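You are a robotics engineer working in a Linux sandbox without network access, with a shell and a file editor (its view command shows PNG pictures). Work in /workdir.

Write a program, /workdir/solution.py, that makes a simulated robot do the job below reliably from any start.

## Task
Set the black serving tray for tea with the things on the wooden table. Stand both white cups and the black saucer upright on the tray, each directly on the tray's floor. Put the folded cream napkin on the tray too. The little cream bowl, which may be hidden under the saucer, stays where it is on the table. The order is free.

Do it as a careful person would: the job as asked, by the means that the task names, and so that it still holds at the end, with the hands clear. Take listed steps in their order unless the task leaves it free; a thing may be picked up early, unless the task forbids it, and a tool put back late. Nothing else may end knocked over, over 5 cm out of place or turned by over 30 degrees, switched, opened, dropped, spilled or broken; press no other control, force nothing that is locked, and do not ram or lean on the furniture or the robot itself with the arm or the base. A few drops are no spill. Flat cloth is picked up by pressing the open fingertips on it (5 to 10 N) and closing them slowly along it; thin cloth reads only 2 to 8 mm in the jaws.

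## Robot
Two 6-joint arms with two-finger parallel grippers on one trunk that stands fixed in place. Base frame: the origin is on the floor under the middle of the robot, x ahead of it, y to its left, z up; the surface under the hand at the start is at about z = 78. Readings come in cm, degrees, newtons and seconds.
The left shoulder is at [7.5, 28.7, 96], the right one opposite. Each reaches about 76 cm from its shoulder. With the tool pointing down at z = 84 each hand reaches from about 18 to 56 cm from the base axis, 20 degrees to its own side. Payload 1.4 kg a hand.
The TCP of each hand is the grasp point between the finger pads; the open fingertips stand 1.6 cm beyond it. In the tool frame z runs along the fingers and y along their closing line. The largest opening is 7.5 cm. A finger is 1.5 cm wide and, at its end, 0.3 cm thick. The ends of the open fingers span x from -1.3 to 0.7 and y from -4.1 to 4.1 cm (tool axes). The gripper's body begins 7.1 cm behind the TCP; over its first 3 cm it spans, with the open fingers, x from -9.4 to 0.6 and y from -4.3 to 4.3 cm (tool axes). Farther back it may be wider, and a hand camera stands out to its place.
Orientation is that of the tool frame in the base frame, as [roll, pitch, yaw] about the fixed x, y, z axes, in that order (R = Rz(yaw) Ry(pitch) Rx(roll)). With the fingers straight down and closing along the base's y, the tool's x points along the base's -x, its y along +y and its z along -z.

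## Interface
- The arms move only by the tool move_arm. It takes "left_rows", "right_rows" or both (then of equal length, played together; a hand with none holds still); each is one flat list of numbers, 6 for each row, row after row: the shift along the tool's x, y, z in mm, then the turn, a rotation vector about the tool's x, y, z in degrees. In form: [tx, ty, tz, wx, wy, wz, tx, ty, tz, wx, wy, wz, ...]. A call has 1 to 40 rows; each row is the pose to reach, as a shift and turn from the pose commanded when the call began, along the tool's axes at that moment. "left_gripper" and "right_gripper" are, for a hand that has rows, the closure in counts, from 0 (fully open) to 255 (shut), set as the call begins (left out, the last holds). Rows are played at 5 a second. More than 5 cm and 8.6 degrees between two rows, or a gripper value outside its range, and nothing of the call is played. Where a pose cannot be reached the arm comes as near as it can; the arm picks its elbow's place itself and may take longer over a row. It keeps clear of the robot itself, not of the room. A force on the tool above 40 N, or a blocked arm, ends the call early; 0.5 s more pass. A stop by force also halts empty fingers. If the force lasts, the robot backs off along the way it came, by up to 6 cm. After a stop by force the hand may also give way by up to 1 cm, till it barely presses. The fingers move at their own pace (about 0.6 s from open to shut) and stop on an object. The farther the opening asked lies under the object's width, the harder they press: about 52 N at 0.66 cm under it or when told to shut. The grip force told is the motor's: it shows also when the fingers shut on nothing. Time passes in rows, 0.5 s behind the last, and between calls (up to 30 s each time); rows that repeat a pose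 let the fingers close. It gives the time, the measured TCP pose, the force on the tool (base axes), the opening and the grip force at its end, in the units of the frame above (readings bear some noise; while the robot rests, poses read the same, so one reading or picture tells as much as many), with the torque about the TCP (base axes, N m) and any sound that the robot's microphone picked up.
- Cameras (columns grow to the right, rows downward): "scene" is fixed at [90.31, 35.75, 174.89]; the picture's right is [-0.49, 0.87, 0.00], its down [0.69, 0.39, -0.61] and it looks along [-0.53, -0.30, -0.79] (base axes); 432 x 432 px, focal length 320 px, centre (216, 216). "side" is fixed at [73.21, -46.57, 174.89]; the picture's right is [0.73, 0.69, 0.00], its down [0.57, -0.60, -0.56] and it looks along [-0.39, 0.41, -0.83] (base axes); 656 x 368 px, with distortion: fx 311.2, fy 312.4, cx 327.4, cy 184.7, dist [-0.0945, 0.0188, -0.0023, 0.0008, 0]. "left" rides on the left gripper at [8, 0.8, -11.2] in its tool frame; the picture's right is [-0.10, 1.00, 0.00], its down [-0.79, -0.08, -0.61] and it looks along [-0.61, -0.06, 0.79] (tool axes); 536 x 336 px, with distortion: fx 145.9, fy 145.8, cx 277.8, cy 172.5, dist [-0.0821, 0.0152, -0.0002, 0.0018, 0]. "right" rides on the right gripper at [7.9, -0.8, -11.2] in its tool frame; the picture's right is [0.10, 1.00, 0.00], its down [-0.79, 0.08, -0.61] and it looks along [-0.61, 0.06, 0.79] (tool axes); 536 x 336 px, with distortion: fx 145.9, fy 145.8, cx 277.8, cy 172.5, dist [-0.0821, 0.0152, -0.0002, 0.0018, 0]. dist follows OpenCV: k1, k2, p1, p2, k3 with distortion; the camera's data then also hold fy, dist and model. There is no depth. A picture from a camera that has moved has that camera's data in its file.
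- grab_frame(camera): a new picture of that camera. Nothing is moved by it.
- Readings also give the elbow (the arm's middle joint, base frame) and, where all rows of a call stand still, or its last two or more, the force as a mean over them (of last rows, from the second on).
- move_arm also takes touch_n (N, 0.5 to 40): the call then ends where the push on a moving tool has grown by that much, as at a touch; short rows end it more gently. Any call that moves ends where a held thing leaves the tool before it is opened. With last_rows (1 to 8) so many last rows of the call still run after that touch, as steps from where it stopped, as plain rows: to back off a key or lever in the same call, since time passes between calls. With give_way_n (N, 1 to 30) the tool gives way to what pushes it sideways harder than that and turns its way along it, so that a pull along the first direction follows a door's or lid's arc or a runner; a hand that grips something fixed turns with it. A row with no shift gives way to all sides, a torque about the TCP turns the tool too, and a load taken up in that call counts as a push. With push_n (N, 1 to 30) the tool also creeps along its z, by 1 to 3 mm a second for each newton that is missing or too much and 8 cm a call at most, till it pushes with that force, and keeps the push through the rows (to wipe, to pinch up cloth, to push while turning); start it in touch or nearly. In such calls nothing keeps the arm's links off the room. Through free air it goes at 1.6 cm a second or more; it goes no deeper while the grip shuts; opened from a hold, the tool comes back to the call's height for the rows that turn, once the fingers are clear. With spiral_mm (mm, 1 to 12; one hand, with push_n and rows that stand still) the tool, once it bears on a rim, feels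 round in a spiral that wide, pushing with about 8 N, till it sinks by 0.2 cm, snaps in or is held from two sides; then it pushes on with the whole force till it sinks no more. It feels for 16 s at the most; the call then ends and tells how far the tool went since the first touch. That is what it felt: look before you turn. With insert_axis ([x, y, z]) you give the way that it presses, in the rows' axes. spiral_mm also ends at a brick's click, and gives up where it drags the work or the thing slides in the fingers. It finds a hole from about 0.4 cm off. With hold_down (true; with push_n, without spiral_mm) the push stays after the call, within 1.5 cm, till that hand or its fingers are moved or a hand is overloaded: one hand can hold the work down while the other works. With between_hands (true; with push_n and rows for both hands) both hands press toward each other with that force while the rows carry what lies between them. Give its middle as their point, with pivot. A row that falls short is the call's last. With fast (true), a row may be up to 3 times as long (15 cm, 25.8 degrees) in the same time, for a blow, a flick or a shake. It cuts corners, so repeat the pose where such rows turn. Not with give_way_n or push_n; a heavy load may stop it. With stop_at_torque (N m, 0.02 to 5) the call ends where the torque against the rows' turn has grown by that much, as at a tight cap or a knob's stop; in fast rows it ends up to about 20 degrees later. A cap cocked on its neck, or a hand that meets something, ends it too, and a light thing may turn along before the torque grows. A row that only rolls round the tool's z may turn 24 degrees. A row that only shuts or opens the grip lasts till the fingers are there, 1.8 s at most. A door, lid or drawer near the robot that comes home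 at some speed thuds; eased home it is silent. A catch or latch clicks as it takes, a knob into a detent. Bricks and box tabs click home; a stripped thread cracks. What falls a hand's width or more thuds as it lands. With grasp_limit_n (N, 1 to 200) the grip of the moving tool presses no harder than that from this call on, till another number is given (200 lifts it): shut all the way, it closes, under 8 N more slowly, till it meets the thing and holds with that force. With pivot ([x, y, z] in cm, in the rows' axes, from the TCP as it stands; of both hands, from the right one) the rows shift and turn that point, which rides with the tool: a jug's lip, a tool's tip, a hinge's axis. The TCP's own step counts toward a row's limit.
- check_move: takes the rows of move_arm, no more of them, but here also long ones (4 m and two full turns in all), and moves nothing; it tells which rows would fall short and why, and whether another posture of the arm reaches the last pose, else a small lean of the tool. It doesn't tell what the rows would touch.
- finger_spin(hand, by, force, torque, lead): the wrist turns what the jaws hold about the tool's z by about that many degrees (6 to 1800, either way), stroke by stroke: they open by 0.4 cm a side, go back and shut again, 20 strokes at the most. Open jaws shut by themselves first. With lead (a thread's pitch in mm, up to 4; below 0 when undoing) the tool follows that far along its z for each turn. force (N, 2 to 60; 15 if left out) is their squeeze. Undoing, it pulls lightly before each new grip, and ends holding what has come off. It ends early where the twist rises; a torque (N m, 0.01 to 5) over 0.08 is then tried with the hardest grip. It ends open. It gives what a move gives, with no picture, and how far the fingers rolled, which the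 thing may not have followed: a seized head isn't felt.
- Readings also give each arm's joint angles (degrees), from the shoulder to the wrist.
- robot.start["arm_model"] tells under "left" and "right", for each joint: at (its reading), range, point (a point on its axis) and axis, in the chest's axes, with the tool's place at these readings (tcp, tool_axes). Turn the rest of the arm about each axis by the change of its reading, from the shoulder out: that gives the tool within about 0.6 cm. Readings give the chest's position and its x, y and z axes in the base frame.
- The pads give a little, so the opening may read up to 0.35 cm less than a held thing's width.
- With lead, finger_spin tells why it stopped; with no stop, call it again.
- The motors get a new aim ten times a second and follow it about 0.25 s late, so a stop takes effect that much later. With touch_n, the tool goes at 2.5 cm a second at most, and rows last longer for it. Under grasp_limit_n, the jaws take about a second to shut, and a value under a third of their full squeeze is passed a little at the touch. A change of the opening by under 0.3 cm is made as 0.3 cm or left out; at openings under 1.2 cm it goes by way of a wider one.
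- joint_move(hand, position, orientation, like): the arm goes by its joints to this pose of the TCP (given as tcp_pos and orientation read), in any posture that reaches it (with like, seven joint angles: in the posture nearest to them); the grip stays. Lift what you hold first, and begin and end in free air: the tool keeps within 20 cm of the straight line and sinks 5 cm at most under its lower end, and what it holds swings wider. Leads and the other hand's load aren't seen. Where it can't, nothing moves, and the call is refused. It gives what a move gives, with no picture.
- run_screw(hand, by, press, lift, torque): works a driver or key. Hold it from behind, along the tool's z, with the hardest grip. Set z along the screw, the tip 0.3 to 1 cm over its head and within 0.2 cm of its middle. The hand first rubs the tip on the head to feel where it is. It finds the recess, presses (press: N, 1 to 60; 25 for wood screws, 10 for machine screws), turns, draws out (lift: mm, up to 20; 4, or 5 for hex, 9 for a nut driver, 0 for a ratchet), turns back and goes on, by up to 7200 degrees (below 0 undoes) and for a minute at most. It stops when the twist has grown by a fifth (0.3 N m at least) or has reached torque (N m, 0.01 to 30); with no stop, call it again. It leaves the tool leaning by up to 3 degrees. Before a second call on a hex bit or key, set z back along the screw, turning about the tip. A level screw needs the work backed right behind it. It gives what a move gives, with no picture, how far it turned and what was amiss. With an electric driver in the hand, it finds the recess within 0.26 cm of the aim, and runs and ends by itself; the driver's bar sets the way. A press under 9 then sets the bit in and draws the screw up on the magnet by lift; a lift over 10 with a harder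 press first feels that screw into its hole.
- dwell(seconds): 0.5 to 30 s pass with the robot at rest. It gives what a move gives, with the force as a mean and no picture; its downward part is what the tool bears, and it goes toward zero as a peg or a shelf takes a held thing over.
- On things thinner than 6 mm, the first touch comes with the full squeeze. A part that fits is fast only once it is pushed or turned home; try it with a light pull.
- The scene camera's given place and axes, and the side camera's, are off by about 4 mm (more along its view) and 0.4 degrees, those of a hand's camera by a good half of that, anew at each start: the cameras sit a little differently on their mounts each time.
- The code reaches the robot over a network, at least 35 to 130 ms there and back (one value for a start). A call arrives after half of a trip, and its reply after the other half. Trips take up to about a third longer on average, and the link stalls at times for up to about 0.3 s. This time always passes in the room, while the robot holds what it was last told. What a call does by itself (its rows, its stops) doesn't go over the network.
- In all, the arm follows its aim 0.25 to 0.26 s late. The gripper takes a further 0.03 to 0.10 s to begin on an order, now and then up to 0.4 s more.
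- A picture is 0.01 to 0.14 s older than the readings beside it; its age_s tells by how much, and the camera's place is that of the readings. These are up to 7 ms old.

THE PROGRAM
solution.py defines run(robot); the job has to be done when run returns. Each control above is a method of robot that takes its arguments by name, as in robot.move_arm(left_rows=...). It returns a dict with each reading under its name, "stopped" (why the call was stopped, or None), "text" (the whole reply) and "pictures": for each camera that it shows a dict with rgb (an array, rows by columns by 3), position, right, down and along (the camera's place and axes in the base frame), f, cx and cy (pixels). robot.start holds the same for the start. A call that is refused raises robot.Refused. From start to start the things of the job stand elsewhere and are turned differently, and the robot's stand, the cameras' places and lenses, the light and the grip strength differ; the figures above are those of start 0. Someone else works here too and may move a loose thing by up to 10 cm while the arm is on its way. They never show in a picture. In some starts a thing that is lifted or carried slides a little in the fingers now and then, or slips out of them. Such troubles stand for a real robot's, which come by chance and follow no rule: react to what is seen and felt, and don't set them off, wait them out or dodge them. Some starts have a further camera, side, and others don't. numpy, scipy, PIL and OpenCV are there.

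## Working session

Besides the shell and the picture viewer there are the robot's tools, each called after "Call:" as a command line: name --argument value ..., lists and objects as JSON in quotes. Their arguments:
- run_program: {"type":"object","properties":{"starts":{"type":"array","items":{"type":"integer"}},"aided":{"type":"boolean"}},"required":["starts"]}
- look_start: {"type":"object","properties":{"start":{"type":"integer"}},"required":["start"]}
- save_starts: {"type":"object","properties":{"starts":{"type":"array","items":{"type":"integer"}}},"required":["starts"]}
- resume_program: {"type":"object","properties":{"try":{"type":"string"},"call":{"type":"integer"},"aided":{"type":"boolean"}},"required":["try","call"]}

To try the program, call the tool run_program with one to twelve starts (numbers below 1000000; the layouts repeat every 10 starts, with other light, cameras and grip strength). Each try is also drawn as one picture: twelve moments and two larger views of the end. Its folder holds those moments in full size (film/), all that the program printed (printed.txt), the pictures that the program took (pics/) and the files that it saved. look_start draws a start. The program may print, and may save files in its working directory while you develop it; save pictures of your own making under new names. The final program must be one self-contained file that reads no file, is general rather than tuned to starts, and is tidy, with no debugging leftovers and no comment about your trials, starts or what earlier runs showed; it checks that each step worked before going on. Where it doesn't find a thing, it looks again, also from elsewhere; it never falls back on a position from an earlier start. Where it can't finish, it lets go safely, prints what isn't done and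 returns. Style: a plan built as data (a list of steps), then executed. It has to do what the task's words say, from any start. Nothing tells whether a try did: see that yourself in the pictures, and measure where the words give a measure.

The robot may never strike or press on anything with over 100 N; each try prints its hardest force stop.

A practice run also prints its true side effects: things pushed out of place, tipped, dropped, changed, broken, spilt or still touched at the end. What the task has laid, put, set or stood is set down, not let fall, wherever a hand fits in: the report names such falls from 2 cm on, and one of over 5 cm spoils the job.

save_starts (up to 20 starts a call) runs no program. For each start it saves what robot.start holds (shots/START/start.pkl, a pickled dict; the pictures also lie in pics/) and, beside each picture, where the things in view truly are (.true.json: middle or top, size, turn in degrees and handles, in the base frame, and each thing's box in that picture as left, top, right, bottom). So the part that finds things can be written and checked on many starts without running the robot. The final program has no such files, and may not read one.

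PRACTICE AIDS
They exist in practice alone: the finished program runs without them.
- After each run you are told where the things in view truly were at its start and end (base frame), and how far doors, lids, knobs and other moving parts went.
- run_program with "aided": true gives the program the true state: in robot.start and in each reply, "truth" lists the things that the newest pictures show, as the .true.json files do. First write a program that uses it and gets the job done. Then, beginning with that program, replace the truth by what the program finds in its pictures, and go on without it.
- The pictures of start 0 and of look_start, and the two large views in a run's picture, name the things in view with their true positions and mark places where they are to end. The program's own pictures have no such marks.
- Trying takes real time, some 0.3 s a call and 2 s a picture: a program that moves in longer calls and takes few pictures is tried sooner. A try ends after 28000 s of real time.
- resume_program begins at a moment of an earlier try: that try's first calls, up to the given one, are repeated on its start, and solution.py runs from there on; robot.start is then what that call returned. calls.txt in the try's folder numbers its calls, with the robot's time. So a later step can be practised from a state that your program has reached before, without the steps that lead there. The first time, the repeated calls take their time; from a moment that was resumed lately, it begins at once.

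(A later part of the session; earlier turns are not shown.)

```bash
cd /workdir; sed -n 1,330p src/c_see.py
```

```text
# ---------------------------------------------------------------- seeing

SEARCH_CELL = 0.5
SEARCH_X = np.arange(8.0, 100.0, SEARCH_CELL)
SEARCH_Y = np.arange(-72.0, 72.0, SEARCH_CELL)
TABLE_X, TABLE_Y = (18.0, 92.0), (-62.0, 60.0)       # where things are looked for
PALE = ("cup", "napkin", "bowl")
SIZES = (0.97, 1.0, 1.03)                            # how a dish may differ from its model
LEANS = {"cup": (20, 68, 15), "saucer": (5, 28, 8)}  # least and most that a fallen dish leans, and the search's step


def level_off(step):
    return step / (np.abs(step) + 0.6)


class View:
    """A picture with its camera, and maps of how pale and how wooden each pixel looks."""

    def __init__(self, picture, in_the_way=(), trust=1.0):
        self.trust = trust
        self.place = np.array(picture["position"], float)
        axes = np.array([picture["right"], picture["down"], picture["along"]], float).T
        self.axes = Rotation.from_matrix(axes).as_matrix()
        self.focal = np.array([picture["f"], picture.get("fy", picture["f"])], float)
        self.centre = np.array([picture["cx"], picture["cy"]], float) - 0.5
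        self.lens = np.array(picture.get("dist", np.zeros(5)), float)
        self.rgb = np.asarray(picture["rgb"])[..., :3]
        soft = cv2.GaussianBlur(self.rgb.astype(np.float32), (0, 0), 0.7)
        self.wood = (soft[..., 0] - soft[..., 1]) / (soft.sum(2) + 20) / 0.1
        self.pale = np.log(soft[..., 2] + 15) / 0.5
        self.light = np.log(soft.mean(2) + 10) / 0.3
        self.red = np.log(soft[..., 0] + 10) / 0.15
        self.blue = (soft @ (1, -3, 2)) / (soft.sum(2) + 20) / 0.06
        self.open = np.ones(self.wood.shape, np.float32)     # 0 where the robot is in the way
        for cloud in in_the_way:
            self.cover(cloud)

    def cover(self, cloud):
        """Marks what lies behind a convex cloud as out of sight."""
        cloud = cloud[(cloud - self.place) @ self.axes[:, 2] > 1]
        if len(cloud) > 2:
            hull = cv2.convexHull(np.round(self.project(cloud)).astype(np.int32))
            cv2.fillConvexPoly(self.open, hull, 0)
            cv2.polylines(self.open, [hull], True, 0, 3)

    def without(self, cloud):
        view = copy(self)
        view.open = self.open.copy()
        view.cover(cloud)
        return view

    def project(self, points):
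        q = (points - self.place) @ self.axes
        depth = np.maximum(q[..., 2], 1e-3)
        x, y = q[..., 0] / depth, q[..., 1] / depth
        r2 = np.minimum(x * x + y * y, 9.0)
        k1, k2, p1, p2, k3 = self.lens
        gain = 1 + r2 * (k1 + r2 * (k2 + r2 * k3))
        bent = np.stack([x * gain + 2 * p1 * x * y + p2 * (r2 + 2 * x * x),
                         y * gain + 2 * p2 * x * y + p1 * (r2 + 2 * y * y)], -1)
        return np.clip(bent * self.focal + self.centre, -3000, 3000)

    def rays(self, pixels):
        matrix = np.array([[self.focal[0], 0, self.centre[0]], [0, self.focal[1], self.centre[1]], [0, 0, 1]])
        flat = cv2.undistortPointsIter(np.asarray(pixels, float).reshape(-1, 1, 2), matrix, self.lens,
                                       None, None, (3, 40, 1e-6)).reshape(-1, 2)
        rays = np.c_[flat, np.ones(len(flat))] @ self.axes.T
        return rays / length(rays)[:, None]

    @staticmethod
    def read(image, pixels):
        return map_coordinates(image, [pixels[..., 1], pixels[..., 0]], order=1, cval=0.0)

    def from_above(self, image, z):
        """The image as it would look from straight above, for things at height z."""
        x, y = np.meshgrid(SEARCH_X, SEARCH_Y, indexing="ij")
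        pixels = self.project(np.stack([x, y, np.full_like(x, z)], -1)).astype(np.float32)
        return cv2.remap(image, pixels[..., 0], pixels[..., 1], cv2.INTER_LINEAR)

    def silhouette(self, cloud, count):
        """Points along the outline of a convex cloud, and the outward normals in the picture."""
        pixels = self.project(cloud)
        hull = cv2.convexHull(pixels.astype(np.float32), returnPoints=False)[:, 0]
        hull = np.r_[hull, hull[0]]
        run = np.r_[0, np.cumsum(length(np.diff(pixels[hull], axis=0)) + 1e-6)]

        def at(share):
            return np.stack([np.interp(share * run[-1], run, cloud[hull, k], period=run[-1]) for k in range(3)], -1)

        share = (np.arange(count) + 0.5) / count
        along = self.project(at(share + 0.3 / count)) - self.project(at(share - 0.3 / count))
        normals = along[:, ::-1] * (1, -1) / (length(along)[:, None] + 1e-9)
        points = at(share)
        return points, normals * np.sign(((self.project(points) - pixels.mean(0)) * normals).sum())

    def contrast(self, kind, points, normals, reach):
        """How like an edge of that kind of thing each point looks (-1..1), and whether it is in sight."""
        pixels = self.project(points)
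        inner, outer = pixels - reach * normals, pixels + reach * normals

        def rise(image, far=1):
            return self.read(image, pixels + far * reach * normals) - self.read(image, pixels - far * reach * normals)

        def line(way):
            a, b, c = (2.5 * self.read(self.light, pixels + k * reach * way) for k in (-1, 0, 1))
            return 0.7 * level_off(np.hypot(a - c, 2 * b - a - c)) + 0.2 * level_off(2 * np.maximum(2 * b - a - c, 0))

        if kind in PALE:
            value = level_off(-rise(self.pale))
        elif kind == "crease":       # lighter or darker, as the lamps stand
            value = np.abs(level_off(1.5 * rise(self.light, 0.45)))
        elif kind == "glossy":       # black glaze, seen at a slant, may mirror the windows
            red = rise(self.red)
            value = 0.45 * level_off(1.5 * rise(self.wood)) + 0.7 * level_off(np.maximum(red, -0.8 * red) / 2)
        elif kind == "faint":        # black on black: a thin line, a little bluer inside, and no mere shadow
            value = (line(normals) - line(normals[:, ::-1] * (1, -1))
                     - 0.3 * level_off(rise(self.blue, 2)) - 0.15 * level_off(2.5 * rise(self.light)))
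            on_wood = np.clip((self.read(self.wood, pixels + 2.5 * normals) - 0.9) / 0.6, 0, 1)
            value += on_wood * (0.8 * level_off(1.5 * rise(self.wood)) - 0.05 - value)
        else:
            value = level_off(1.5 * rise(self.wood))
        seen = np.minimum(self.read(self.open, inner), self.read(self.open, outer)) > 0.99
        return seen * value, seen


@dataclass
class Sighting:
    thing: Thing
    quality: float                   # mean contrast along the part of the outline in sight
    seen: float                      # that part's share
    fits: list = None                # the single views' sightings behind a merged one


def fit_outline(view, guess):
    """Shifts, sizes and turns a thing on its level until its outline lies on the picture's edges."""
    kind, thing, size = guess.kind, guess, np.ones(3)
    spread = np.array([1.2, 1.2] + {"tray": [0.006, 2.0], "napkin": [0.05, 4.0, 0.05]}.get(kind, [0.025]))
    outlines = [(kind, SHAPES[kind] * np.r_[guess.half / NAPKIN, 1], 56)]
    if kind == "tray":               # its shadow, or glare, may take the colour out of the wood beside it
        outlines = [(kind, SHAPES[kind], 96)] + [("crease", cloud, 36) for cloud in TRAY_CREASES]

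    def unpack(x):
        x = np.pad(x, ((0, 0), (0, 5 - x.shape[1])))
        none = np.zeros(len(x))
        return np.c_[x[:, :2], none], np.exp(np.c_[x[:, 2] + x[:, 4], x[:, 2] - x[:, 4], none]), x[:, 3]

    for reach, share in ((2.5, 1.0), (1.4, 0.3)):
        lines = [(look, *view.silhouette(thing.to_base(cloud * size), count)) for look, cloud, count in outlines]

        def edges(x):
            shift, stretch, yaw = unpack(x)
            spin, foot = turn("z", thing.yaw + yaw).transpose(0, 2, 1), (thing.foot + shift)[:, None]
            return np.concatenate([view.contrast(look, (thing.to_own(points) * stretch[:, None]) @ spin + foot, normals, reach)
                                   for look, points, normals in lines], -1)

        best = climb(lambda x: edges(x)[0].mean(1) - (0.0015 if kind == "tray" else 0.003) * length(x / spread) ** 2,
                     np.zeros(len(spread)), share * spread, rounds=6, batch=200)[0]
        values, seen = edges(best[None])
        shift, stretch, yaw = (part[0] for part in unpack(best[None]))
        thing, size = replace(thing, foot=thing.foot + shift, yaw=thing.yaw + yaw), size * stretch
    quality = values.sum() / max(seen.sum(), 1)
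    if kind == "napkin":
        thing.half = guess.half * size[:2]
    if kind == "cup":                # before the napkin its outline fades, but nothing else has such a rim
        near = thing.foot + 0.3 * grid((-1, 0, 1), (-1, 0, 1), [0])
        quality += max(max(rim_scores(view, near, scale * UPRIGHT).max() for scale in SIZES) - 0.3, 0)
    return Sighting(thing, quality, seen.mean())


def candidates(views, kind, z, count):
    """The likeliest places of a thing with its foot at z: alike inside, unlike just outside."""
    size = {"tray": 30, "napkin": 14, "saucer": 11, "bowl": 8}[kind]
    span = np.arange(-size, size + 0.01, SEARCH_CELL)
    cells = grid(span, span, [0]).reshape(len(span), len(span), 3)
    level = z + (0.3 if kind == "napkin" else 2.1)
    looks = sight = 0
    for view in views:
        plain = np.clip((1.5 - view.wood) / 0.8, 0, 1)
        white = np.clip((view.pale - np.percentile(view.pale, 99) + 2.0) / 1.2, 0, 1)
        image = {"tray": plain, "saucer": plain * (1 - white)}.get(kind, plain * white)
        looks = looks + view.from_above((image * view.open).astype(np.float32), level)
        sight = sight + view.from_above(view.open, level)
    looks = np.where(sight > 0.5, looks / np.maximum(sight, 0.5), 0.4).astype(np.float32)
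    yaws = {"tray": np.arange(0, 180, 5), "napkin": np.arange(0, 180, 10)}.get(kind, [0])
    scores = []
    for yaw in yaws:
        own = cells @ turn("z", yaw)
        if kind == "tray":
            depth = box_depth(own, TRAY_OUTER - (0.8, 0))
        elif kind == "napkin":
            depth = box_depth(own, NAPKIN)
        else:
            depth = RADIUS[kind] - length(own)
        inside, around = (depth > 0.3) & (depth < 5), (depth < -0.5) & (depth > -2.8)
        scores.append(cv2.filter2D(looks, -1, (inside / inside.sum() - around / around.sum()).astype(np.float32)))
    best, which = np.max(scores, 0), np.argmax(scores, 0)
    x, y = np.meshgrid(SEARCH_X, SEARCH_Y, indexing="ij")
    best[(x < TABLE_X[0]) | (x > TABLE_X[1]) | (y < TABLE_Y[0]) | (y > TABLE_Y[1])] = -1
    found = []
    for _ in range(count):
        i = np.unravel_index(best.argmax(), best.shape)
        if best[i] > 0.15:
            found.append(Thing(kind, np.array([x[i], y[i], z]), float(yaws[which[i]])))
        best[np.hypot(x - x[i], y - y[i]) < 7] = -1
    return found


def find_handle(cup, views, as_seen):
    """Adds what the views show of a cup's handle to its clues, and turns it the likeliest way.

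    as_seen holds the cup as it lies in each view."""
    angles = np.arange(0, 360, 5)
    for view, seen in zip(views, as_seen):
        body = np.zeros(view.wood.shape, np.float32)
        outline = view.project(view.silhouette(seen.to_base(1.02 * SHAPES["cup"]), 40)[0])
        cv2.fillConvexPoly(body, np.round(8 * outline).astype(np.int32), 1, shift=3)
        handles = HANDLE @ (seen.lean @ turn("z", angles)).transpose(0, 2, 1) + seen.foot
        pixels = view.project(handles)
        shown = view.read(view.open * (1 - body), pixels) > 0.5
        pale = view.read(view.pale, pixels)
        sides = np.maximum(*[np.where(np.roll(shown, k, 0), np.roll(pale, k, 0), -np.inf) for k in (4, -4)])
        beside = np.where(np.isfinite(sides), sides, pale)
        cup.clues = cup.clues + np.where(shown, np.clip(pale - beside, -0.5, 1.5) - 0.2, 0).mean(1)
        if cup.leans:                # it may rest on its handle
            cup.clues += np.interp(handles[..., 2].min(1) - TABLE_Z, (-1.0, -0.3, 1.0, 2.0), (-1, 0.15, 0.15, 0))
    cup.yaw = float(angles[(2 * cup.clues + np.roll(cup.clues, 1) + np.roll(cup.clues, -1)).argmax()])


def fit_dish(view, guess, span, freedom=1.0):
    """A cup's or saucer's place as a hand camera sees it; freedom is the play given to height and lean."""
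    kind, rim = guess.kind, HEIGHT[guess.kind] * UP
    look = "glossy" if kind == "saucer" else kind
    ring, play = heading(np.arange(0, 360, 9)), freedom * np.array([1.0, 4.0, 4.0])
    x = np.zeros(5)

    def lean(x):
        return Rotation.from_rotvec(np.radians(np.c_[x[:, 3:], np.zeros(len(x))])).as_matrix() @ guess.lean

    def placed(points, x):
        return (points - rim) @ lean(x).transpose(0, 2, 1) + (guess.foot + guess.lean @ rim + x[:, :3])[:, None]

    def bright_rim(x):
        on, within, beyond = (view.project(placed(r * ring + rim, x)) for r in (4.42, 3.8, 5.0))
        ridge = view.read(view.light, on) - (view.read(view.light, within) + view.read(view.light, beyond)) / 2
        return (view.read(view.open, on) * ridge / (np.abs(ridge) + 1)).mean(1)

    for stage, reach in enumerate((3.5, 2.2, 1.4, 1.0)):
        cloud = placed(SHAPES[kind], x[None])[0]
        points, normals = view.silhouette(cloud, 72)
        own = (points - placed(rim[None], x[None])[0]) @ lean(x[None])[0] + rim

        def score(tries):
            values, seen = view.contrast(look, placed(own, tries), normals, reach)
            total = values.sum(1) / np.maximum(seen.sum(1), 40)
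            if kind == "cup" and stage:
                total = total + 0.4 * bright_rim(tries)
            return total - 0.006 * length(tries[:, 2:] / play) ** 2

        if stage == 0:
            steps = np.arange(-span, span + 0.01, 0.35)
            tries = grid(steps, steps, play[0] * np.linspace(-1.2, 1.2, 5), [0], [0])
            x = tries[score(tries).argmax()]
        x = climb(score, x, np.r_[0.6, 0.6, 0.6 * play] / (1 + 0.7 * stage), rounds=10)[0]
    values, seen = view.contrast(look, placed(own, x[None]), normals, 1.5)
    quality = values.sum() / max(seen.sum(), 1)
    if kind == "cup":                # its shaded wall may look like the table, its rim never does
        quality = (quality + bright_rim(x[None])[0]) / 2
    found = replace(guess, foot=placed(np.zeros((1, 3)), x[None])[0, 0], lean=lean(x[None])[0])
    return Sighting(found, quality, seen.mean())


def plumb_error(view):
    """The turn that takes a hand camera's read axes to its true ones, from the room's upright edges.

    Returns None where too few edges agree."""
    grey = cv2.cvtColor(np.ascontiguousarray(view.rgb), cv2.COLOR_RGB2GRAY) / 255.0
    lines = cv2.createLineSegmentDetector().detect((255 * grey ** 0.6).astype(np.uint8))[0]
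    if lines is None:
        return None
    ends = lines.reshape(-1, 2, 2).astype(float)
    size = length(ends[:, 0] - ends[:, 1])
    rays = view.rays(ends).reshape(-1, 2, 3)
    normals = np.cross(rays[:, 0], rays[:, 1])
    normals /= length(normals)[:, None] + 1e-12
    level = length(rays.mean(1)[:, :2])
    keep = (size > 12) & (level > 0.5) & (np.abs(normals[:, 2]) < 0.22 * level) & (view.read(view.open, ends.mean(1)) > 0.99)
    normals, size, level = normals[keep], size[keep], level[keep]
    steps = np.radians(np.arange(-8, 8.01, 0.15))
    uprights = grid(steps, steps, [1])
    misfit = np.degrees(uprights @ normals.T / level) / (0.35 + 12 / size)
    best = (np.exp(-0.5 * misfit ** 2) @ size).argmax()
    if (np.abs(misfit[best]) < 2).sum() < 5 or np.abs(uprights[best, :2]).max() >= steps[-1]:
        return None
    return Rotation.from_rotvec([uprights[best, 1], -uprights[best, 0], 0]).as_matrix()


@dataclass
class Scene:
    tray: Thing = None
    offsets: np.ndarray = None       # how far from there each camera sees the tray
    saucer: Thing = None
    napkin: Thing = None
    bowl: Thing = None
    cups: list = field(default_factory=list)
    corners: list = field(default_factory=list)      # where cloth sticks out of the napkin's outline, in the tray's axes
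    upright: list = field(default_factory=list)      # where dishes stood upright when the scene was read
    doubted: list = field(default_factory=list)      # things that the fixed cameras saw and a hand did not
    handled: Thing = None            # the saucer as last known, once a hand has touched it

    def to_set(self):
        return [thing for thing in (self.saucer, self.napkin, *self.cups) if thing]

    def solids(self, *but):
        things = [self.tray, self.saucer, self.bowl, *self.cups]
        return [t for t in things if t is not None and not any(t is b for b in but)]

    def depth_on_tray(self, points):
        return box_depth(self.tray.to_own(points), TRAY_FLOOR)

    def over_rim(self, point):
        return self.depth_on_tray(point) < 1.5 and box_depth(self.tray.to_own(point), TRAY_OUTER) > -0.5

    def can_slide(self, thing):
        """Whether it is the napkin or the saucer, with its lowest part on the tray's floor."""
        return thing.kind != "cup" and self.depth_on_tray(thing.foot + 12 * thing.lean[:, 2]) > 0

    def resting(self, thing):
        """The thing upright, at the height of what lies under it."""
```

```bash
cd /workdir; sed -n 330,602p src/c_see.py
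```

```text
        """The thing upright, at the height of what lies under it."""
        z = FLOOR_Z if self.depth_on_tray(thing.foot) > 0 else TABLE_Z
        return replace(thing, foot=np.r_[thing.foot[:2], z], lean=UPRIGHT)

    def saucer_room(self, feet):
        """The space between a saucer on the table at these places and each thing (first axis) that could prop it up."""
        tray = np.maximum(-box_depth(self.tray.to_own(feet), TRAY_OUTER) - RADIUS["saucer"], self.depth_on_tray(feet) - 6.2)
        return np.array([tray] + [length((feet - thing.foot)[..., :2]) - RADIUS["saucer"] - 4.0
                                  for thing in (self.bowl, *self.cups) if thing])

    def stood_there(self, dish):
        return any(length(foot - dish.foot) < 0.9 for foot in self.upright)

    def missing(self):
        return ([kind for kind in ("tray", "saucer", "napkin") if getattr(self, kind) is None]
                + ["cup"] * (2 - len(self.cups)))


def sight(views, guess, offsets=None):
    """One thing fitted in every view, and the merged result; offsets are the views' own errors."""
    offsets = np.zeros((len(views), 3)) if offsets is None else offsets
    fits = [fit_outline(view, replace(guess, foot=guess.foot + offset)) for view, offset in zip(views, offsets)]
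    weights = np.array([view.trust * fit.seen ** 2 * max(fit.quality - 0.3, 0.01) ** 2 + 1e-9
                        for view, fit in zip(views, fits)])
    weights /= weights.sum()

    def mean(values):
        return weights @ np.array(values)

    thing = replace(guess, foot=mean([fit.thing.foot for fit in fits] - offsets),
                    yaw=mean([fit.thing.yaw for fit in fits]), half=mean([fit.thing.half for fit in fits]))
    return Sighting(thing, mean([fit.quality for fit in fits]), mean([fit.seen for fit in fits]), fits)


def best_of(sightings, least):
    good = [s for s in sightings if s.quality >= least and s.seen > 0.4]
    return max(good, key=lambda s: s.quality * s.seen ** 0.3, default=None)


def find_tray(views, former, offsets=None):
    guesses = candidates(views, "tray", TABLE_Z, 3 if former else 5) + ([former] if former else [])
    found = best_of([sight(views, guess, offsets) for guess in guesses], 0.45)
    return found and best_of([found, sight(views, found.thing, offsets)], 0.45)


def outline_scores(view, kind, feet, reach, lean=UPRIGHT):
    """How well a dish's outline shows with its foot at each of these places, which lie close together."""
    middle = feet.mean(0)
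    points, normals = view.silhouette(SHAPES[kind] @ lean.T + middle, 72)
    values, seen = view.contrast("faint" if kind == "saucer" else kind, points - middle + feet[:, None], normals, reach)
    return values.sum(1) / np.maximum(seen.sum(1), 50 if kind == "saucer" else 36)


def rim_scores(view, feet, lean):
    """The same for the bright rim of a cup."""
    middle = feet.mean(0)
    points, normals = view.silhouette(lathe([(4.42, 6.55)]) @ lean.T + middle, 40)
    pixels = view.project(points - middle + feet[:, None])
    on, within, beyond = (view.read(view.light, pixels + k * normals) for k in (0, -1.8, 1.8))
    return (view.read(view.open, pixels) * (0.6 * level_off(4 * (on - within)) + 0.4 * level_off(4 * (on - beyond)))).mean(1)


def place_dish(views, offsets, dish, span):
    """The best place within span for a dish that keeps its lean and height: its score, and the dish there."""
    step, reach, sizes = (0.45, 1.5, [1.0]) if span > 1 else (0.2, 1.2, SIZES)
    steps = np.arange(-round(span / step), round(span / step) + 1) * step
    feet = dish.foot + grid(steps, steps, [0])
    found = []
    for size in sizes:
        scores = np.array([outline_scores(view, dish.kind, feet + offset, reach, size * dish.lean)
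                           + (0.5 * rim_scores(view, feet + offset, size * dish.lean) if dish.kind == "cup" else 0)
                           for view, offset in zip(views, offsets)])
        trust = [view.trust for view in views]
        foot = feet[np.average(scores, axis=0, weights=trust).argmax()]
        found.append((np.average(scores[:, length(feet - foot) < 0.5].max(1), weights=trust), replace(dish, foot=foot)))
    return max(found, key=itemgetter(0))


def upright_score(views, offsets, dish):
    return place_dish(views, offsets, place_dish(views, offsets, dish, 2.0)[1], 0.6)[0]


def leaning_fit(views, offsets, dish, span, unlike=()):
    """The leaning dish within span of this one that fits the views best: its score, and that dish.

    It does not lean like the dishes in unlike."""
    least, most, step = LEANS[dish.kind]
    middle = 0.6 * HEIGHT[dish.kind] * UP

    def tipping(dish, angles):
        lean = tipped(angles)
        foot = dish.to_base(middle) - lean @ middle
        return replace(dish, foot=np.r_[foot[:2], TABLE_Z + 0.15 - (SHAPES[dish.kind] @ lean[2]).min()], lean=lean)

    rough = [(*place_dish(views, offsets, tipping(dish, angles), span), angles)
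             for angles in step * grid(range(-4, 5), range(-4, 5))
             if least < length(angles) < most and all(tipped(angles)[:, 2] @ other.lean[:, 2] < 0.88 for other in unlike)]
    return max((place_dish(views, offsets, tipping(near, angles + change), 0.6)
                for _, near, angles in sorted(rough, key=itemgetter(0))[-3:]
                for change in step / 3 * grid((-1, 0, 1), (-1, 0, 1))), key=itemgetter(0))


def cup_as_it_lies(views, offsets, cup, before):
    """The cup that was taken to be upright, or a tipped one if it has moved and that fits clearly better."""
    for known in before.doubted:     # a hand may have seen more of its handle
        if known.kind == "cup" and not known.leans and length(known.foot - cup.foot) < 0.8:
            cup = replace(cup, yaw=known.yaw, clues=known.clues)
    if before.tray is None or before.stood_there(cup):
        return cup
    doubted = [thing for thing in before.doubted[-1:] if thing.leans and length(thing.foot - cup.foot) < 6]
    score, fallen = leaning_fit(views, offsets, cup, 2.0, doubted)
    if fallen.lean[2, 2] > np.cos(np.radians(LEANS["cup"][0])) or score < upright_score(views, offsets, cup) + 0.09:
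        return cup
    fallen.clues = 0.0
    find_handle(fallen, views, [replace(fallen, foot=fallen.foot + offset) for offset in offsets])
    return fallen


def held_error(views, offsets, kind, foot):
    """How far from foot the fixed cameras see the dish that a hand holds over the tray."""
    steps = np.arange(-3.9, 4.0, 0.3)
    shifts = grid(steps, steps, [0])
    total, weight = np.zeros(3), 0.03
    for view, offset in zip(views, offsets):
        scores = outline_scores(view, kind, foot + offset + shifts, 1.3) / (0.5 if kind == "saucer" else 1)
        scores -= 0.015 * length(shifts) ** 2
        trust = max(scores.max() - 0.42, 0)
        total, weight = total + trust * shifts[scores.argmax()], weight + trust
    return total / weight


def saucer_on_tray(views, scene, former):
    """The saucer if it stands on the tray, where its outline hardly shows; most likely at its former place."""
    feet = scene.tray.to_base(grid(np.arange(-12, 12.1, 0.4), np.arange(-8.4, 8.5, 0.4), [FLOOR_Z - TABLE_Z]))
    scores = [outline_scores(view, "saucer", feet + offset, 1.2) for view, offset in zip(views, scene.offsets)]
    score = np.average(scores, axis=0, weights=[view.trust for view in views])
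    if former:
        score += 0.08 * np.exp(-length(feet - former.foot) ** 2 / 6)
    return Thing("saucer", feet[score.argmax()]) if score.max() > 0.27 else None


def level_saucer(views, scene, before):
    """The saucer if it lies level: on the bowl, on the table or on the tray."""
    def best_at(z):
        found = [sight(views, guess, scene.offsets) for guess in candidates(views, "saucer", z, 4)]
        found = best_of([s for s in found if box_depth(scene.tray.to_own(s.thing.foot), TRAY_OUTER) < 1], 0.58)
        return found and found.thing

    raised = None if scene.bowl else best_at(TABLE_Z + HEIGHT["bowl"])
    if raised and (not before.handled or not before.bowl or length((raised.foot - before.bowl.foot)[:2]) < 4):
        return raised
    return best_at(TABLE_Z) or saucer_on_tray(views, scene, before.handled)


def propped_saucer(views, scene, former):
    """The saucer if it leans on something near its former place, or lies on the tray's rim, and that fits best."""
    score, saucer = leaning_fit(views, scene.offsets, former, 7.0)
    level = Thing("saucer", np.r_[saucer.to_base(1.4 * UP)[:2], TABLE_Z + TRAY_HEIGHT])
    level_score, level = place_dish(views, scene.offsets, place_dish(views, scene.offsets, level, 2.5)[1], 0.6)
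    if level_score > score - 0.01 and scene.over_rim(level.foot):
        score, saucer = level_score, level
    on_bowl = scene.bowl is not None and length((saucer.foot - scene.bowl.foot)[:2]) < 4.5
    if score < 0.3 or on_bowl or scene.saucer_room(saucer.foot).min() > -0.5:
        return None
    return None if scene.saucer and score < upright_score(views, scene.offsets, scene.saucer) + 0.02 else saucer


def cup_candidates(view, count):
    """The places on the table where a cup's outline and rim show best."""
    feet = grid(np.arange(*TABLE_X, 0.7), np.arange(*TABLE_Y, 0.7), [TABLE_Z])
    blocks = (feet[:, :2] // 20) @ (1, 100)
    scores = np.zeros(len(feet))
    for block in np.unique(blocks):
        near = feet[blocks == block]
        scores[blocks == block] = outline_scores(view, "cup", near, 2.5) + 0.7 * rim_scores(view, near, UPRIGHT)
    found = []
    while len(found) < count and scores.max() > 0.3:
        found.append(Thing("cup", feet[scores.argmax()]))
        scores[length(feet - found[-1].foot) < 5] = 0
    return found


def round_things(views, scene, before):
    """The sightings of cups and of the bowl, best first."""
    guesses = []
    for guess in (before.cups + [cup for view in views for cup in cup_candidates(view, 4)]
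                  + candidates(views, "bowl", TABLE_Z, 4)):
        if all(length(guess.foot - other.foot) > 2.5 for other in guesses):
            guesses.append(scene.resting(Thing("cup", guess.foot)))
    found = []
    for guess in guesses:
        cup = best_of([sight(views, guess, scene.offsets)], 0.4)
        found.append(cup and best_of([sight(views, scene.resting(cup.thing), scene.offsets)], 0.48))
        if scene.depth_on_tray(guess.foot) < 0:
            found.append(best_of([sight(views, replace(guess, kind="bowl"), scene.offsets)], 0.68))

    def rank(sighting):              # bowl and cup look alike, but the bowl stays where it is
        thing = sighting.thing
        former = before.bowl is not None and length(thing.foot - before.bowl.foot) < 4
        quality = np.average([fit.quality for fit in sighting.fits],
                             weights=[view.trust * fit.seen ** 2 + 1e-9 for view, fit in zip(views, sighting.fits)])
        return quality * sighting.seen ** 0.3 + (thing.kind == "bowl") * (0.3 if former else -0.03)

    kept = []
    for sighting in sorted(filter(None, found), key=rank, reverse=True):
        if all(length(sighting.thing.foot - other.thing.foot) > 6.5 for other in kept):
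            find_handle(sighting.thing, views, [fit.thing for fit in sighting.fits])
            kept.append(sighting)
    return kept


def stray_corners(views, scene):
    """The places, in the tray's axes, where the napkin's layers stick out of its outline."""
    napkin = scene.napkin
    places = grid(np.arange(-16, 16.1, 0.4), np.arange(-12.8, 12.9, 0.4), [0.6])
    points = scene.tray.to_base(places)
    out = -box_depth(napkin.to_own(points), napkin.half)
    cloth = bare = False
    for view, offset in zip(views, scene.offsets):
        for cup in scene.cups:
            view = view.without(lathe([(2.5, 0), (7.5, 3), (7.5, 6.6)]) + cup.foot + offset)
        pixels = view.project(points + offset)
        pale, seen = view.read(view.pale, pixels), view.read(view.open, pixels) > 0.99
        light = pale > np.median(pale[out < 0]) - 0.9
        cloth, bare = cloth | seen & light, bare | seen & ~light
    parts = label((cloth & ~bare | (out < 0)).reshape(-1, len(np.unique(places[:, 1]))))[0].ravel()
    out[parts != parts[out.argmin()]] = 0
    corners = []
    while out.max() > 0.8:
        corners.append(places[out.argmax(), :2])
        out[length(places[:, :2] - corners[-1]) < 3] = 0
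    return corners


def read_scene(views, before):
    """Finds all things in the views, masking each once it is sure; before is the scene as last known."""
    tray = find_tray(views, before.tray)
    if tray is None:
        return Scene(bowl=before.bowl, doubted=before.doubted, handled=before.handled)
    offsets = [(fit.thing.foot - tray.thing.foot) * (fit.quality > 0.45 and fit.seen > 0.5) for fit in tray.fits]
    scene = Scene(tray.thing, np.array(offsets), doubted=before.doubted)

    def masked(cloud):
        return [view.without(cloud + offset) for view, offset in zip(views, scene.offsets)]

    bare, rounds = views, round_things(views, scene, before)
    scene.bowl = next((s.thing for s in rounds if s.thing.kind == "bowl"), None)
    cups = [s for s in rounds if s.thing.kind == "cup"]
    scene.cups = [s.thing for s in cups if s.quality > 0.62][:2]
    for thing in scene.solids(scene.tray):
        views = masked(1.1 * SHAPES[thing.kind] + thing.foot)

    guesses = candidates(views, "napkin", TABLE_Z, 2) + ([before.napkin] if before.napkin else [])
    napkin = best_of([sight(views, scene.resting(guess), scene.offsets) for guess in guesses], 0.5)
    if napkin:
        scene.napkin = napkin.thing
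        views = masked(scene.napkin.to_base(mirrored([(*scene.napkin.half + 0.3, 0.5)])))
        cups = [s for s in cups if box_depth(scene.napkin.to_own(s.thing.foot), scene.napkin.half) < 1.0]
    scene.cups = (scene.cups + [s.thing for s in cups if s.quality <= 0.62])[:2]
    scene.cups = [cup_as_it_lies(bare, scene.offsets, cup, before) for cup in scene.cups]
    if scene.napkin and scene.can_slide(scene.napkin):
        scene.corners = stray_corners(bare, scene)

    scene.saucer = level_saucer(views, scene, before)
    if before.handled:
        scene.bowl = scene.bowl or before.bowl
        if not (scene.saucer and before.stood_there(scene.saucer)):
            scene.saucer = propped_saucer(views, scene, before.handled) or scene.saucer
        scene.handled = scene.saucer or before.handled
    if scene.saucer and not lies_low(scene.saucer):
        scene.bowl = Thing("bowl", np.r_[scene.saucer.foot[:2], TABLE_Z])
    scene.upright = [dish.foot for dish in (scene.saucer, *scene.cups) if dish and not dish.leans]
    return scene
```

```bash
cd /workdir; cat src/d_plan.py src/b_kin.py
```

```text
# ---------------------------------------------------------------- planning

HANDS = ("right", "left")
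HEADS = np.arange(0.0, 360.0, 12.0)
FINGERTIPS = np.array([-0.3, 0.0, 1.6])              # between the tips, in the tool's frame
PINCHED = np.array([0.2, 0.0, 1.0])                  # the middle of a pinched fold
PICK_OPENING = {"cup": 4.4, "saucer": 3.5}
RELEASE_OPENING = {"cup": 2.4, "saucer": 1.6}
PINCH_FROM_END = 4.8                 # the napkin is pinched this far from its end
NAPKIN_HANG = 15.0
LAY_TILTS = grid([15, 25, 35], [0, 10, 20])          # the hand's tilt as it lays the napkin, and how much more before
DRAGS = grid(np.arange(-20, 21, 2), np.arange(-20, 21, 2), [0])
SLIDE_REACH = 72.0
NO_WAY = -99.0                       # the merit of what can't be done


def clearance(points, things):
    """The least distance from each set of points (..., n, 3) to these things."""
    least = np.full(points.shape[:-2], 9.0)
    for thing in things:
        own = thing.to_own(points)
        if thing.kind == "tray":
            aside = np.maximum(box_depth(own, TRAY_FLOOR + 0.3), -box_depth(own, TRAY_OUTER))
            above = own[..., 2] - TRAY_HEIGHT
        else:
            aside = length(own[..., :2]) - RADIUS[thing.kind]
            above = own[..., 2] - HEIGHT[thing.kind]
            if thing.kind == "cup":
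                aside = np.minimum(aside, length(own[..., :2] - (6.0, 0)) - 1.4)
        gap = np.where((aside > 0) & (above > 0), np.hypot(aside, above), np.maximum(aside, above))
        least = np.minimum(least, gap.min(-1))
    return least


def merit(hand, tcp, frame, opening, things, shifts=(), enough=15.0):
    """How good poses are: room around the gripper plus slack in the joints, also after the shifts."""
    tcp, frame = np.broadcast_arrays(tcp[..., None], frame)
    tcp = tcp[..., 0]
    ease = np.min([slack(hand, tcp + shift, frame) for shift in (0, *shifts)], axis=0)
    result = np.full(ease.shape, NO_WAY)
    can = ease >= 0
    if can.any():
        points = np.concatenate(gripper_parts(opening))
        points = points[(points @ frame[can][:, 2].T + tcp[can][:, 2]).min(1) < TABLE_Z + 10]
        room = clearance(tcp[can][:, None] + points @ frame[can].transpose(0, 2, 1), things) if len(points) else 9
        result[can] = np.where(room > 0.2, np.minimum(room, 2.5) + 1.5 * np.minimum(ease[can] / enough, 1), NO_WAY)
    return result


@dataclass
class Grasp:
    """A way to hold a dish by its wall, given for head 0; other heads turn it about the dish's axis."""
    kind: str
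    frame: np.ndarray
    offset: np.ndarray               # from the dish's foot to the TCP
    back: np.ndarray                 # from there to where the fingers are clear of it
    cost: float = 0.0

    def pose(self, foot, head, lean=UPRIGHT):
        spin = lean @ turn("z", head)
        return foot + spin @ self.offset, spin @ self.frame

    def way_out(self, head, lean=UPRIGHT):
        return lean @ turn("z", head) @ self.back

    def merit(self, hand, feet, things, opening, lean=UPRIGHT):
        """For each foot (first axis) and each of HEADS."""
        tcp, frame = self.pose(feet[:, None], HEADS, lean)
        return merit(hand, tcp, frame, opening, things, [4.5 * UP, self.way_out(HEADS, lean)])

    def righting_cost(self, hand, cup):
        """For each of HEADS: how close to the table the hand comes on a tipped cup, and whether it can right it."""
        tcp, frame = self.pose(cup.foot, HEADS, cup.lean)
        low = (frame[:, 2] @ np.concatenate(gripper_parts(PICK_OPENING["cup"])).T).min(1) + tcp[:, 2] - TABLE_Z
        can = (low > 1.5) & (slack(hand, tcp + 4 * UP, self.pose(cup.foot, HEADS)[1]) >= 0)
        return np.where(can, np.maximum(4.5 - low, 0) / 2, -NO_WAY)


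def cup_grasp(side, tilt):
    frame = turn("x", -5.0 * side) @ tool_frame(0, tilt)         # the wall flares by about 5 degrees
    offset = np.array([0, side * (RADIUS["cup"] - 0.35), HEIGHT["cup"] - 1.5]) + 0.3 * frame[:, 0]
    return Grasp("cup", frame, offset, 5.0 * UP, (max(tilt - 20, 0) / 25) ** 2 + max(8 - tilt, 0) / 12)


def saucer_grasp(roll):
    frame = tool_frame(0, 57, roll)
    return Grasp("saucer", frame, np.array([-6.8, 0, 1.75]), -4.5 * frame[:, 2])


GRASPS = {"cup": [cup_grasp(side, tilt) for side in (1, -1) for tilt in (-20, -8, 8, 20, 30, 40, 48)],
          "saucer": [saucer_grasp(roll) for roll in (90, -90)]}


def pick_opening(dish):
    return 2.2 if lies_low(dish) else PICK_OPENING[dish.kind]


def picks(scene, dish):
    """Each (hand, grasp, merit for each of HEADS) with which a dish can be picked up."""
    under = [scene.bowl] if dish.kind == "saucer" and not lies_low(dish) else []
    found = []
    for hand in HANDS:
        for grasp in GRASPS[dish.kind]:
            value = grasp.merit(hand, dish.foot[None], scene.solids(dish, *under), pick_opening(dish), dish.lean)[0]
            if dish.leans:
                value -= grasp.righting_cost(hand, dish)
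            if dish.kind == "cup":
                from_handle = np.abs(wrap(HEADS + 90 * np.sign(grasp.offset[1]) - dish.yaw))
                value = np.where(from_handle >= 60, value - np.maximum(100 - from_handle, 0) / 50, NO_WAY)
            if value.max() > NO_WAY / 2:
                found.append((hand, grasp, value - grasp.cost))
    return found


def pinching(point, frames):
    """The TCP whose fingertips are as low as this point of the cloth, with the pinch right over it."""
    return point - frames @ PINCHED * (1, 1, 0) - frames @ FINGERTIPS * UP


def lay_merit(scene, hand, middles, way):
    """For laying the napkin about these middles, pinched end leading along way: the merits and LAY_TILTS."""
    tilts, more = LAY_TILTS.T
    frames = tool_frame(np.full(len(tilts), way + 90), tilts)
    tcp = pinching(middles[:, None] + (NAPKIN[0] - PINCH_FROM_END) * heading(way), frames)
    ease = slack(hand, tcp + NAPKIN_HANG * (UP - heading(way)), frames @ turn("y", -more))
    value = merit(hand, tcp, frames, 7.5, scene.solids()) + np.where(ease >= 0, np.minimum(ease - 15, 0) / 10, NO_WAY)
    value -= np.abs(tilts - 30) / 40 + more / 8
    return value.max(1), LAY_TILTS[value.argmax(1)]


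def napkin_hand(scene):
    return "right" if scene.napkin.foot[1] < 10 or scene.depth_on_tray(scene.napkin.foot) > 0 else "left"


def gaps(spots, fixed):
    """The free space between things on the tray, and to its walls, for a batch of layouts.

    A spot is (kind, places, half sizes along the tray's axes); gaps among the first so many are left out."""
    to_wall = {"saucer": 6.6, "cup": 3.4, "napkin": -0.6}
    between = {("cup", "cup"): 9.6, ("cup", "saucer"): 11.7, ("cup", "napkin"): 3.1, ("napkin", "saucer"): 7.2}
    found = []
    for i, (kind, places, half) in enumerate(spots):
        if i >= fixed:
            found += list((TRAY_FLOOR - half - np.abs(places) - to_wall[kind]).T)
            for other, there, other_half in spots[:i]:
                found.append(-box_depth(places - there, half + other_half) - between[tuple(sorted((kind, other)))])
    return np.array(found)


def spot_of(scene, thing):
    half = np.zeros(2)
    if thing.kind == "napkin":
        half = np.abs(turn("z", thing.yaw - scene.tray.yaw)[:2, :2]) @ thing.half
        half = np.maximum(half - 0.3 * (half - np.sort(thing.half)[::1 if half[0] < half[1] else -1]), 0)
    return thing.kind, scene.tray.to_own(thing.foot)[None, :2], half


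def arrange(scene, staying, moving):
    """Places on the tray for the moving things that leave most room and that the arms can serve.

    Returns them as things, in the same order, and the least gap."""
    cell = 1.6
    axes = [np.arange(-n, n + 1) * cell for n in (9, 7)]
    feet = scene.tray.to_base(grid(*axes, [FLOOR_Z - TABLE_Z]))
    choices = []                     # for each moving thing: its possible (yaw, half sizes, map of merits)
    for thing in moving:
        if scene.can_slide(thing):
            reach = np.min([length((feet - axis)[:, :2]) for axis in YAW_AXIS.values()], axis=0)
            effort = 0.004 * length(feet - thing.foot) ** 2 + np.maximum(reach - 61, 0)
            choices.append([(thing.yaw, spot_of(scene, thing)[2], -effort)])
        elif thing.kind != "napkin":
            maps = [value.max() + grasp.merit(hand, feet, scene.solids(*moving), RELEASE_OPENING[thing.kind]).max(1)
                    for hand, grasp, value in picks(scene, thing)]
            way = 0.003 * length(feet - thing.foot) ** 2 * (thing.kind == "cup")
            choices.append([(0.0, np.zeros(2), np.max(maps or [np.zeros(len(feet))], 0) - way + np.min(way))])
        else:
            hand, square = napkin_hand(scene), scene.tray.yaw + np.arange(4) * 90
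            askew = square + 15 * np.sign(wrap(bearing(hand, scene.tray.foot) - 90 - square))     # reaches farther
            ways = [(way, spot_of(scene, Thing("napkin", thing.foot, way))[2], lay_merit(scene, hand, feet, way)[0] - cost)
                    for yaws, cost in ((square, 0), (askew, 1.5)) for way in yaws]
            choices.append([way for way in ways if way[2].max() > NO_WAY / 2] or ways[:1])
    fixed = [spot_of(scene, thing) for thing in staying]
    if any(thing is scene.napkin for thing in staying):
        fixed += [("napkin", corner[None], np.zeros(2)) for corner in scene.corners]
    rng = np.random.default_rng(0)
    results = []
    for choice in product(*choices):
        maps = [np.maximum(value, -8).reshape(len(axes[0]), -1) for _, _, value in choice]

        def spots(x):
            return fixed + [(thing.kind, x[:, 2 * i:2 * i + 2], choice[i][1]) for i, thing in enumerate(moving)]

        def score(x):
            ease = sum(map_coordinates(value, (x[:, 2 * i:2 * i + 2] / cell + (9, 7)).T, order=1, mode="nearest")
                       for i, value in enumerate(maps))
            return 0.2 * ease - 0.6 * logsumexp(-gaps(spots(x), len(fixed)) / 0.6, axis=0)

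        room = np.concatenate([TRAY_FLOOR - np.maximum(half, RADIUS.get(thing.kind, 0))
                               for thing, (_, half, _) in zip(moving, choice)])
        seeds = rng.uniform(-room, room, (12000, len(room)))
        for seed in seeds[np.argsort(-score(seeds))[:6]]:
            x, value = climb(score, seed, np.full(len(seed), 1.2), rounds=14)
            results.append((value, x, choice, gaps(spots(x[None]), len(fixed)).min()))
    _, x, choice, least = max(results, key=lambda result: result[0])
    feet = scene.tray.to_base(np.c_[x.reshape(-1, 2), np.full(len(moving), FLOOR_Z - TABLE_Z)])
    return [replace(thing, foot=foot, yaw=yaw, lean=UPRIGHT) for thing, foot, (yaw, _, _) in zip(moving, feet, choice)], least


@dataclass
class Transfer:
    hand: str
    grasp: Grasp
    pick_head: float
    place_head: float


def plan_transfer(scene, dish, foot, to_come, options):
    """The best of the pick options for standing a dish on foot; to_come are things yet to be set."""
    best, best_value = None, NO_WAY / 2
    for hand, grasp, pick in options:
        place = grasp.merit(hand, foot[None], scene.solids(dish), RELEASE_OPENING[dish.kind])[0]
        spin = HEADS[None] - HEADS[:, None]
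        value = pick[:, None] + place[None] - np.abs(wrap(spin)) / 200
        if dish.kind == "cup":
            handle = foot + 6.2 * heading(dish.yaw + spin) + 3.4 * UP
            room = clearance(handle[..., None, :], [t for t in scene.solids(dish) + to_come if t.kind == "cup"]) - 1.3
            value = np.where(room > 0.3, value + np.minimum(room, 3) / 2, NO_WAY)
            value += 0.4 * np.minimum(scene.depth_on_tray(handle), 1.5)
        if value.max() > best_value:
            i, j = np.unravel_index(value.argmax(), value.shape)
            best, best_value = Transfer(hand, grasp, HEADS[i], HEADS[j]), value.max()
    if best is None:
        raise NoWay(f"no way to bring the {dish.kind} to its place")
    return best


def bearing(hand, point):
    out = point - YAW_AXIS[hand]
    return np.degrees(np.arctan2(out[1], out[0]))


def carry_path(hand, start, goal, load, things):
    """Level poses that swing a load (points in the tool's frame) about the shoulder, as low as is safe."""
    (tcp0, frame0), (tcp1, frame1) = start, goal
    joints0, joints1 = joints_for(hand, tcp0, frame0), joints_for(hand, tcp1, frame1)
    change = frame1 @ frame0.T
    likely = (joints1 - joints0) @ (1, 0, 0, 0, 0, -1)
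    spin = likely + wrap(np.degrees(np.arctan2(change[1, 0], change[0, 0])) - likely)
    count = int(max(length(tcp1 - tcp0) / 1.8, abs(spin) / 4.5)) + 2
    axis = YAW_AXIS[hand] * (1, 1, 0)
    radii = np.linspace(length((tcp0 - axis)[:2]), length((tcp1 - axis)[:2]), count)
    path = axis + radii[:, None] * heading(np.linspace(bearing(hand, tcp0), bearing(hand, tcp1), count))
    frames = turn("z", np.linspace(0, spin, count)) @ frame0
    heights = tcp1[2] + np.arange(3.5, 14, 0.5)
    points = np.concatenate(gripper_parts(1.0) + [load]) @ frames.transpose(0, 2, 1) + path[:, None]
    free = np.array([clearance(points + z * UP, things) >= 2.0 for z in heights])
    free[-1] = True
    needed = heights[free.argmax(0)]
    apart = np.abs(np.arange(count)[:, None] - np.arange(count))
    path[:, 2] = (needed - 0.6 * np.maximum(apart - 1, 0)).max(1)
    return [(overhead(hand, p, frame, p[2], 0), frame) for p, frame in zip(path, frames)]


def pinch_merit(scene, hand, napkin, shifts):
    """For pinching the napkin near its right end after these shifts: merits, tips and frames."""
    head = bearing(hand, napkin.foot) + wrap(napkin.yaw + 90 - bearing(hand, napkin.foot), 180)
    frames = tool_frame(np.full(3, head), np.array([24.0, 30.0, 35.0]))
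    tips = napkin.foot + shifts + max(napkin.half[0] - PINCH_FROM_END, 0) * heading(head - 90) + 0.4 * UP
    value = merit(hand, pinching(tips[:, None], frames), frames, 7.5, scene.solids(), enough=22) + (0, 0.2, 0.3)
    return value.max(1), tips, frames[value.argmax(1)]


def drag_merits(scene, hand, napkin):
    """For each of DRAGS: how good it is for pinching the napkin, and whether the way is free."""
    edge = napkin.to_base(grid(np.linspace(-1, 1, 9), np.linspace(-1, 1, 5), [0]) * np.r_[napkin.half, 0])
    room = np.array([clearance(edge + share * DRAGS[:, None], scene.solids()) for share in (0, 0.25, 0.5, 0.75, 1)])
    free = room.min(0) >= min(1.5, room[0, 0])
    value = pinch_merit(scene, hand, napkin, DRAGS)[0]
    value = np.where(DRAGS.any(1), value - 0.05 * np.maximum(length(DRAGS), 6), value + 9 * (value > 3.1))
    return np.where(free, value, NO_WAY), free


def plan_drag(scene, hand):
    """The shift over the table that makes the napkin easiest to pinch, or the first of two; often none is needed."""
    napkin = scene.napkin
    value, free = drag_merits(scene, hand, napkin)
    if value.max() > NO_WAY / 2:
        return DRAGS[value.argmax()]
    reach = length((napkin.foot + DRAGS - YAW_AXIS[hand])[:, :2])
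    for shift in sorted(DRAGS[free & (length(DRAGS) > 5) & (reach < SLIDE_REACH)], key=length):
        if drag_merits(scene, hand, replace(napkin, foot=napkin.foot + shift))[0].max() > 1.5:
            return shift
    raise NoWay("the napkin can't be brought within reach")


def plan_freeing(scene):
    """The shift that takes the saucer clear of other things, to where it is easy to pick up; none may be needed."""
    def ease(dish):
        return min(max((value.max() for _, _, value in picks(replace(scene, saucer=dish), dish)), default=NO_WAY), 3.4)

    saucer, napkin = scene.saucer, scene.napkin
    shifts = grid(np.arange(-18, 19), np.arange(-18, 19), [TABLE_Z - saucer.foot[2]])
    room = np.array([scene.saucer_room(saucer.foot + share * shifts) for share in np.linspace(0, 1, 6)])
    free = (room[-1] > 1.5) & (room.min(0) > np.minimum(room[0], 0) - 0.5)
    shifts = shifts[free.all(0) & (length(shifts) > 2)]
    cost = 6 + length(shifts) - 12 * shifts[:, :2] @ saucer.lean[:2, 2] / length(shifts)     # downhill is easier
    if napkin:
        cost += 2 * np.maximum(box_depth(napkin.to_own(saucer.foot + shifts), napkin.half) + 5, 0)
    options = [(NO_WAY if saucer.leans else ease(saucer), np.zeros(3))]
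    options += [(ease(Thing("saucer", saucer.foot + shifts[i])) - cost[i] / 15, shifts[i]) for i in np.argsort(cost)[:300:2]]
    value, shift = max(options, key=itemgetter(0))
    if value < NO_WAY / 2:
        raise NoWay("there is no room to slide the saucer to")
    return shift


def plan_slide(scene, thing, shift):
    """Hand, tip and frame for sliding the napkin or the saucer by shift under the shut fingertips."""
    tilts = [10, 25, 40, 48, 55] if thing.kind == "napkin" else [10, 25, 40]
    things = scene.solids(thing, scene.tray) if thing.leans else scene.solids(thing)     # it may cover the rim
    best, best_value = None, NO_WAY / 2
    for hand in HANDS:
        azimuth = bearing(hand, thing.foot)
        options = grid(azimuth + np.arange(-45, 46, 15), tilts, [90, -90], [1.5, 3.5])
        frames = tool_frame(*options[:, :3].T)
        tips = thing.foot + options[:, 3:] * shift / (length(shift) + 1e-6) + 0.4 * UP
        value = np.min([merit(hand, tips + share * shift - frames @ FINGERTIPS, frames, 0, things, [3 * UP])
                        for share in np.linspace(0, 1, 7)], axis=0)
        value -= options[:, 3] / 10 + np.abs(options[:, 0] - azimuth) / 100 + (options[:, 1] / 60) ** 2
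        if value.max() > best_value:
            best, best_value = (hand, tips[value.argmax()], frames[value.argmax()]), value.max()
    if best is None:
        raise NoWay(f"the {thing.kind} is out of reach")
    return best


# ---------------------------------------------------------------- the arms' build

YAW_AXIS = {"left": np.array([6.0, 30.0, 96.0]), "right": np.array([6.0, -30.0, 96.0])}
SHOULDER_OUT, UPPER_ARM, FOREARM, FOREARM_BEND = 2.0, 26.4, 25.224, 13.76
WRIST_LINK = 7.4
TCP_FROM_WRIST = np.array([4.4, 0.0, 16.65])


def joints_for(hand, tcp, frame):
    """Inverse kinematics: azimuth, shoulder, elbow, wrist pitch, wrist side, roll."""
    x, z = frame[..., 0], frame[..., 2]
    wrist = tcp - frame @ TCP_FROM_WRIST - YAW_AXIS[hand]
    azimuth = np.degrees(np.arctan2(wrist[..., 1], wrist[..., 0]))
    outward, across = heading(azimuth), heading(azimuth + 90)
    side = np.arcsin(np.clip((z * across).sum(-1), -1, 1))
    pitch = np.arctan2(-z[..., 2], (z * outward).sum(-1))
    x0 = -np.sin(pitch)[..., None] * outward - np.cos(pitch)[..., None] * UP
    roll = np.arctan2((x * np.cross(z, x0)).sum(-1), (x * x0).sum(-1))
    out = length(wrist[..., :2]) - WRIST_LINK * np.cos(pitch) - SHOULDER_OUT
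    high = wrist[..., 2] + WRIST_LINK * np.sin(pitch)
    bend = np.arccos(np.clip((out ** 2 + high ** 2 - UPPER_ARM ** 2 - FOREARM ** 2)
                             / (2 * UPPER_ARM * FOREARM), -1, 1))
    shoulder = np.arctan2(out, high) - np.arctan2(FOREARM * np.sin(bend), UPPER_ARM + FOREARM * np.cos(bend))
    shoulder, elbow, pitch, side, roll = np.degrees(np.broadcast_arrays(shoulder, bend, pitch, side, roll))
    elbow = elbow + FOREARM_BEND
    return np.stack([azimuth, shoulder, elbow, pitch - shoulder - elbow + 90, side, roll], -1)


def skeleton(hand, joints):
    """Forward kinematics: the shoulder, elbow, two wrist points and TCP, and the tool's frame."""
    azimuth, shoulder, elbow, wrist, side, roll = joints

    def dipped(angle):
        return np.cos(np.radians(angle)) * heading(azimuth) - np.sin(np.radians(angle)) * UP

    pitch = shoulder + elbow + wrist - 90
    side, roll = np.radians([side, roll])
    z = np.cos(side) * dipped(pitch) + np.sin(side) * heading(azimuth + 90)
    x = np.cos(roll) * dipped(pitch + 90) + np.sin(roll) * np.cross(z, dipped(pitch + 90))
    frame = np.column_stack([x, np.cross(z, x), z])
    links = [YAW_AXIS[hand] + SHOULDER_OUT * heading(azimuth), UPPER_ARM * dipped(shoulder - 90),
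             FOREARM * dipped(shoulder + elbow - 90 - FOREARM_BEND), WRIST_LINK * dipped(pitch),
             frame @ TCP_FROM_WRIST]
    return np.cumsum(links, 0), frame


def slack(hand, tcp, frame):
    """Degrees left before a joint ends, or the arm is too stretched or too folded to be trusted."""
    _, _, elbow, wrist, side, roll = np.moveaxis(joints_for(hand, tcp, frame), -1, 0)
    return np.min(np.broadcast_arrays(elbow - 36, 150 - elbow, 84 - abs(wrist), 75 - abs(side), 112 - abs(roll),
                                      4 * (length((tcp - YAW_AXIS[hand])[..., :2]) - 19)), axis=0)


def overhead(hand, tcp, frame, z, wanted=6):
    """The TCP raised to z, and drawn toward the shoulder as far as the arm needs."""
    inward = YAW_AXIS[hand] - tcp
    inward = np.r_[inward[:2] / length(inward[:2]), 0]
    places = np.r_[tcp[:2], max(z, tcp[2])] + np.arange(20)[:, None] * inward
    return places[np.minimum(slack(hand, places, frame), wanted).argmax()]


def gripper_parts(opening):
    """The gripper as convex clouds in the tool's frame: two fingers, body, housing, camera."""
    finger = np.array([(x, opening / 2 + y, 1.6 - back) for back in np.linspace(0, 7.5, 5)
                       for x in (0.7, -1.3 - 0.35 * back) for y in (0, 0.3 + 0.32 * back)])
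    body = grid([0.6, -2.7, -6.0, -9.4], [-4.3, 0, 4.3], [-7.1, -10.1])
    housing = lathe([(4.3, -13.0), (4.3, -18.0)], 8) + (-4.4, 0, 0)
    camera = grid([6.8, 10.2], [-2.2, 2.2], [-10.6, -13.8])
    return [finger, finger * (1, -1, 1), body, housing, camera]


def arm_parts(hand, tcp, frame, opening):
    """A whole arm as convex clouds in the base frame."""
    bones = skeleton(hand, joints_for(hand, tcp, frame))[0]
    ball = lathe([(4.2, -4.2), (6.0, 0.0), (4.2, 4.2)], 8)
    bones[4] = tcp + frame @ (-4.4, 0, -14)
    return ([np.r_[a + ball, b + ball] for a, b in zip(bones, bones[1:])]
            + [tcp + part @ frame.T for part in gripper_parts(opening)])
```

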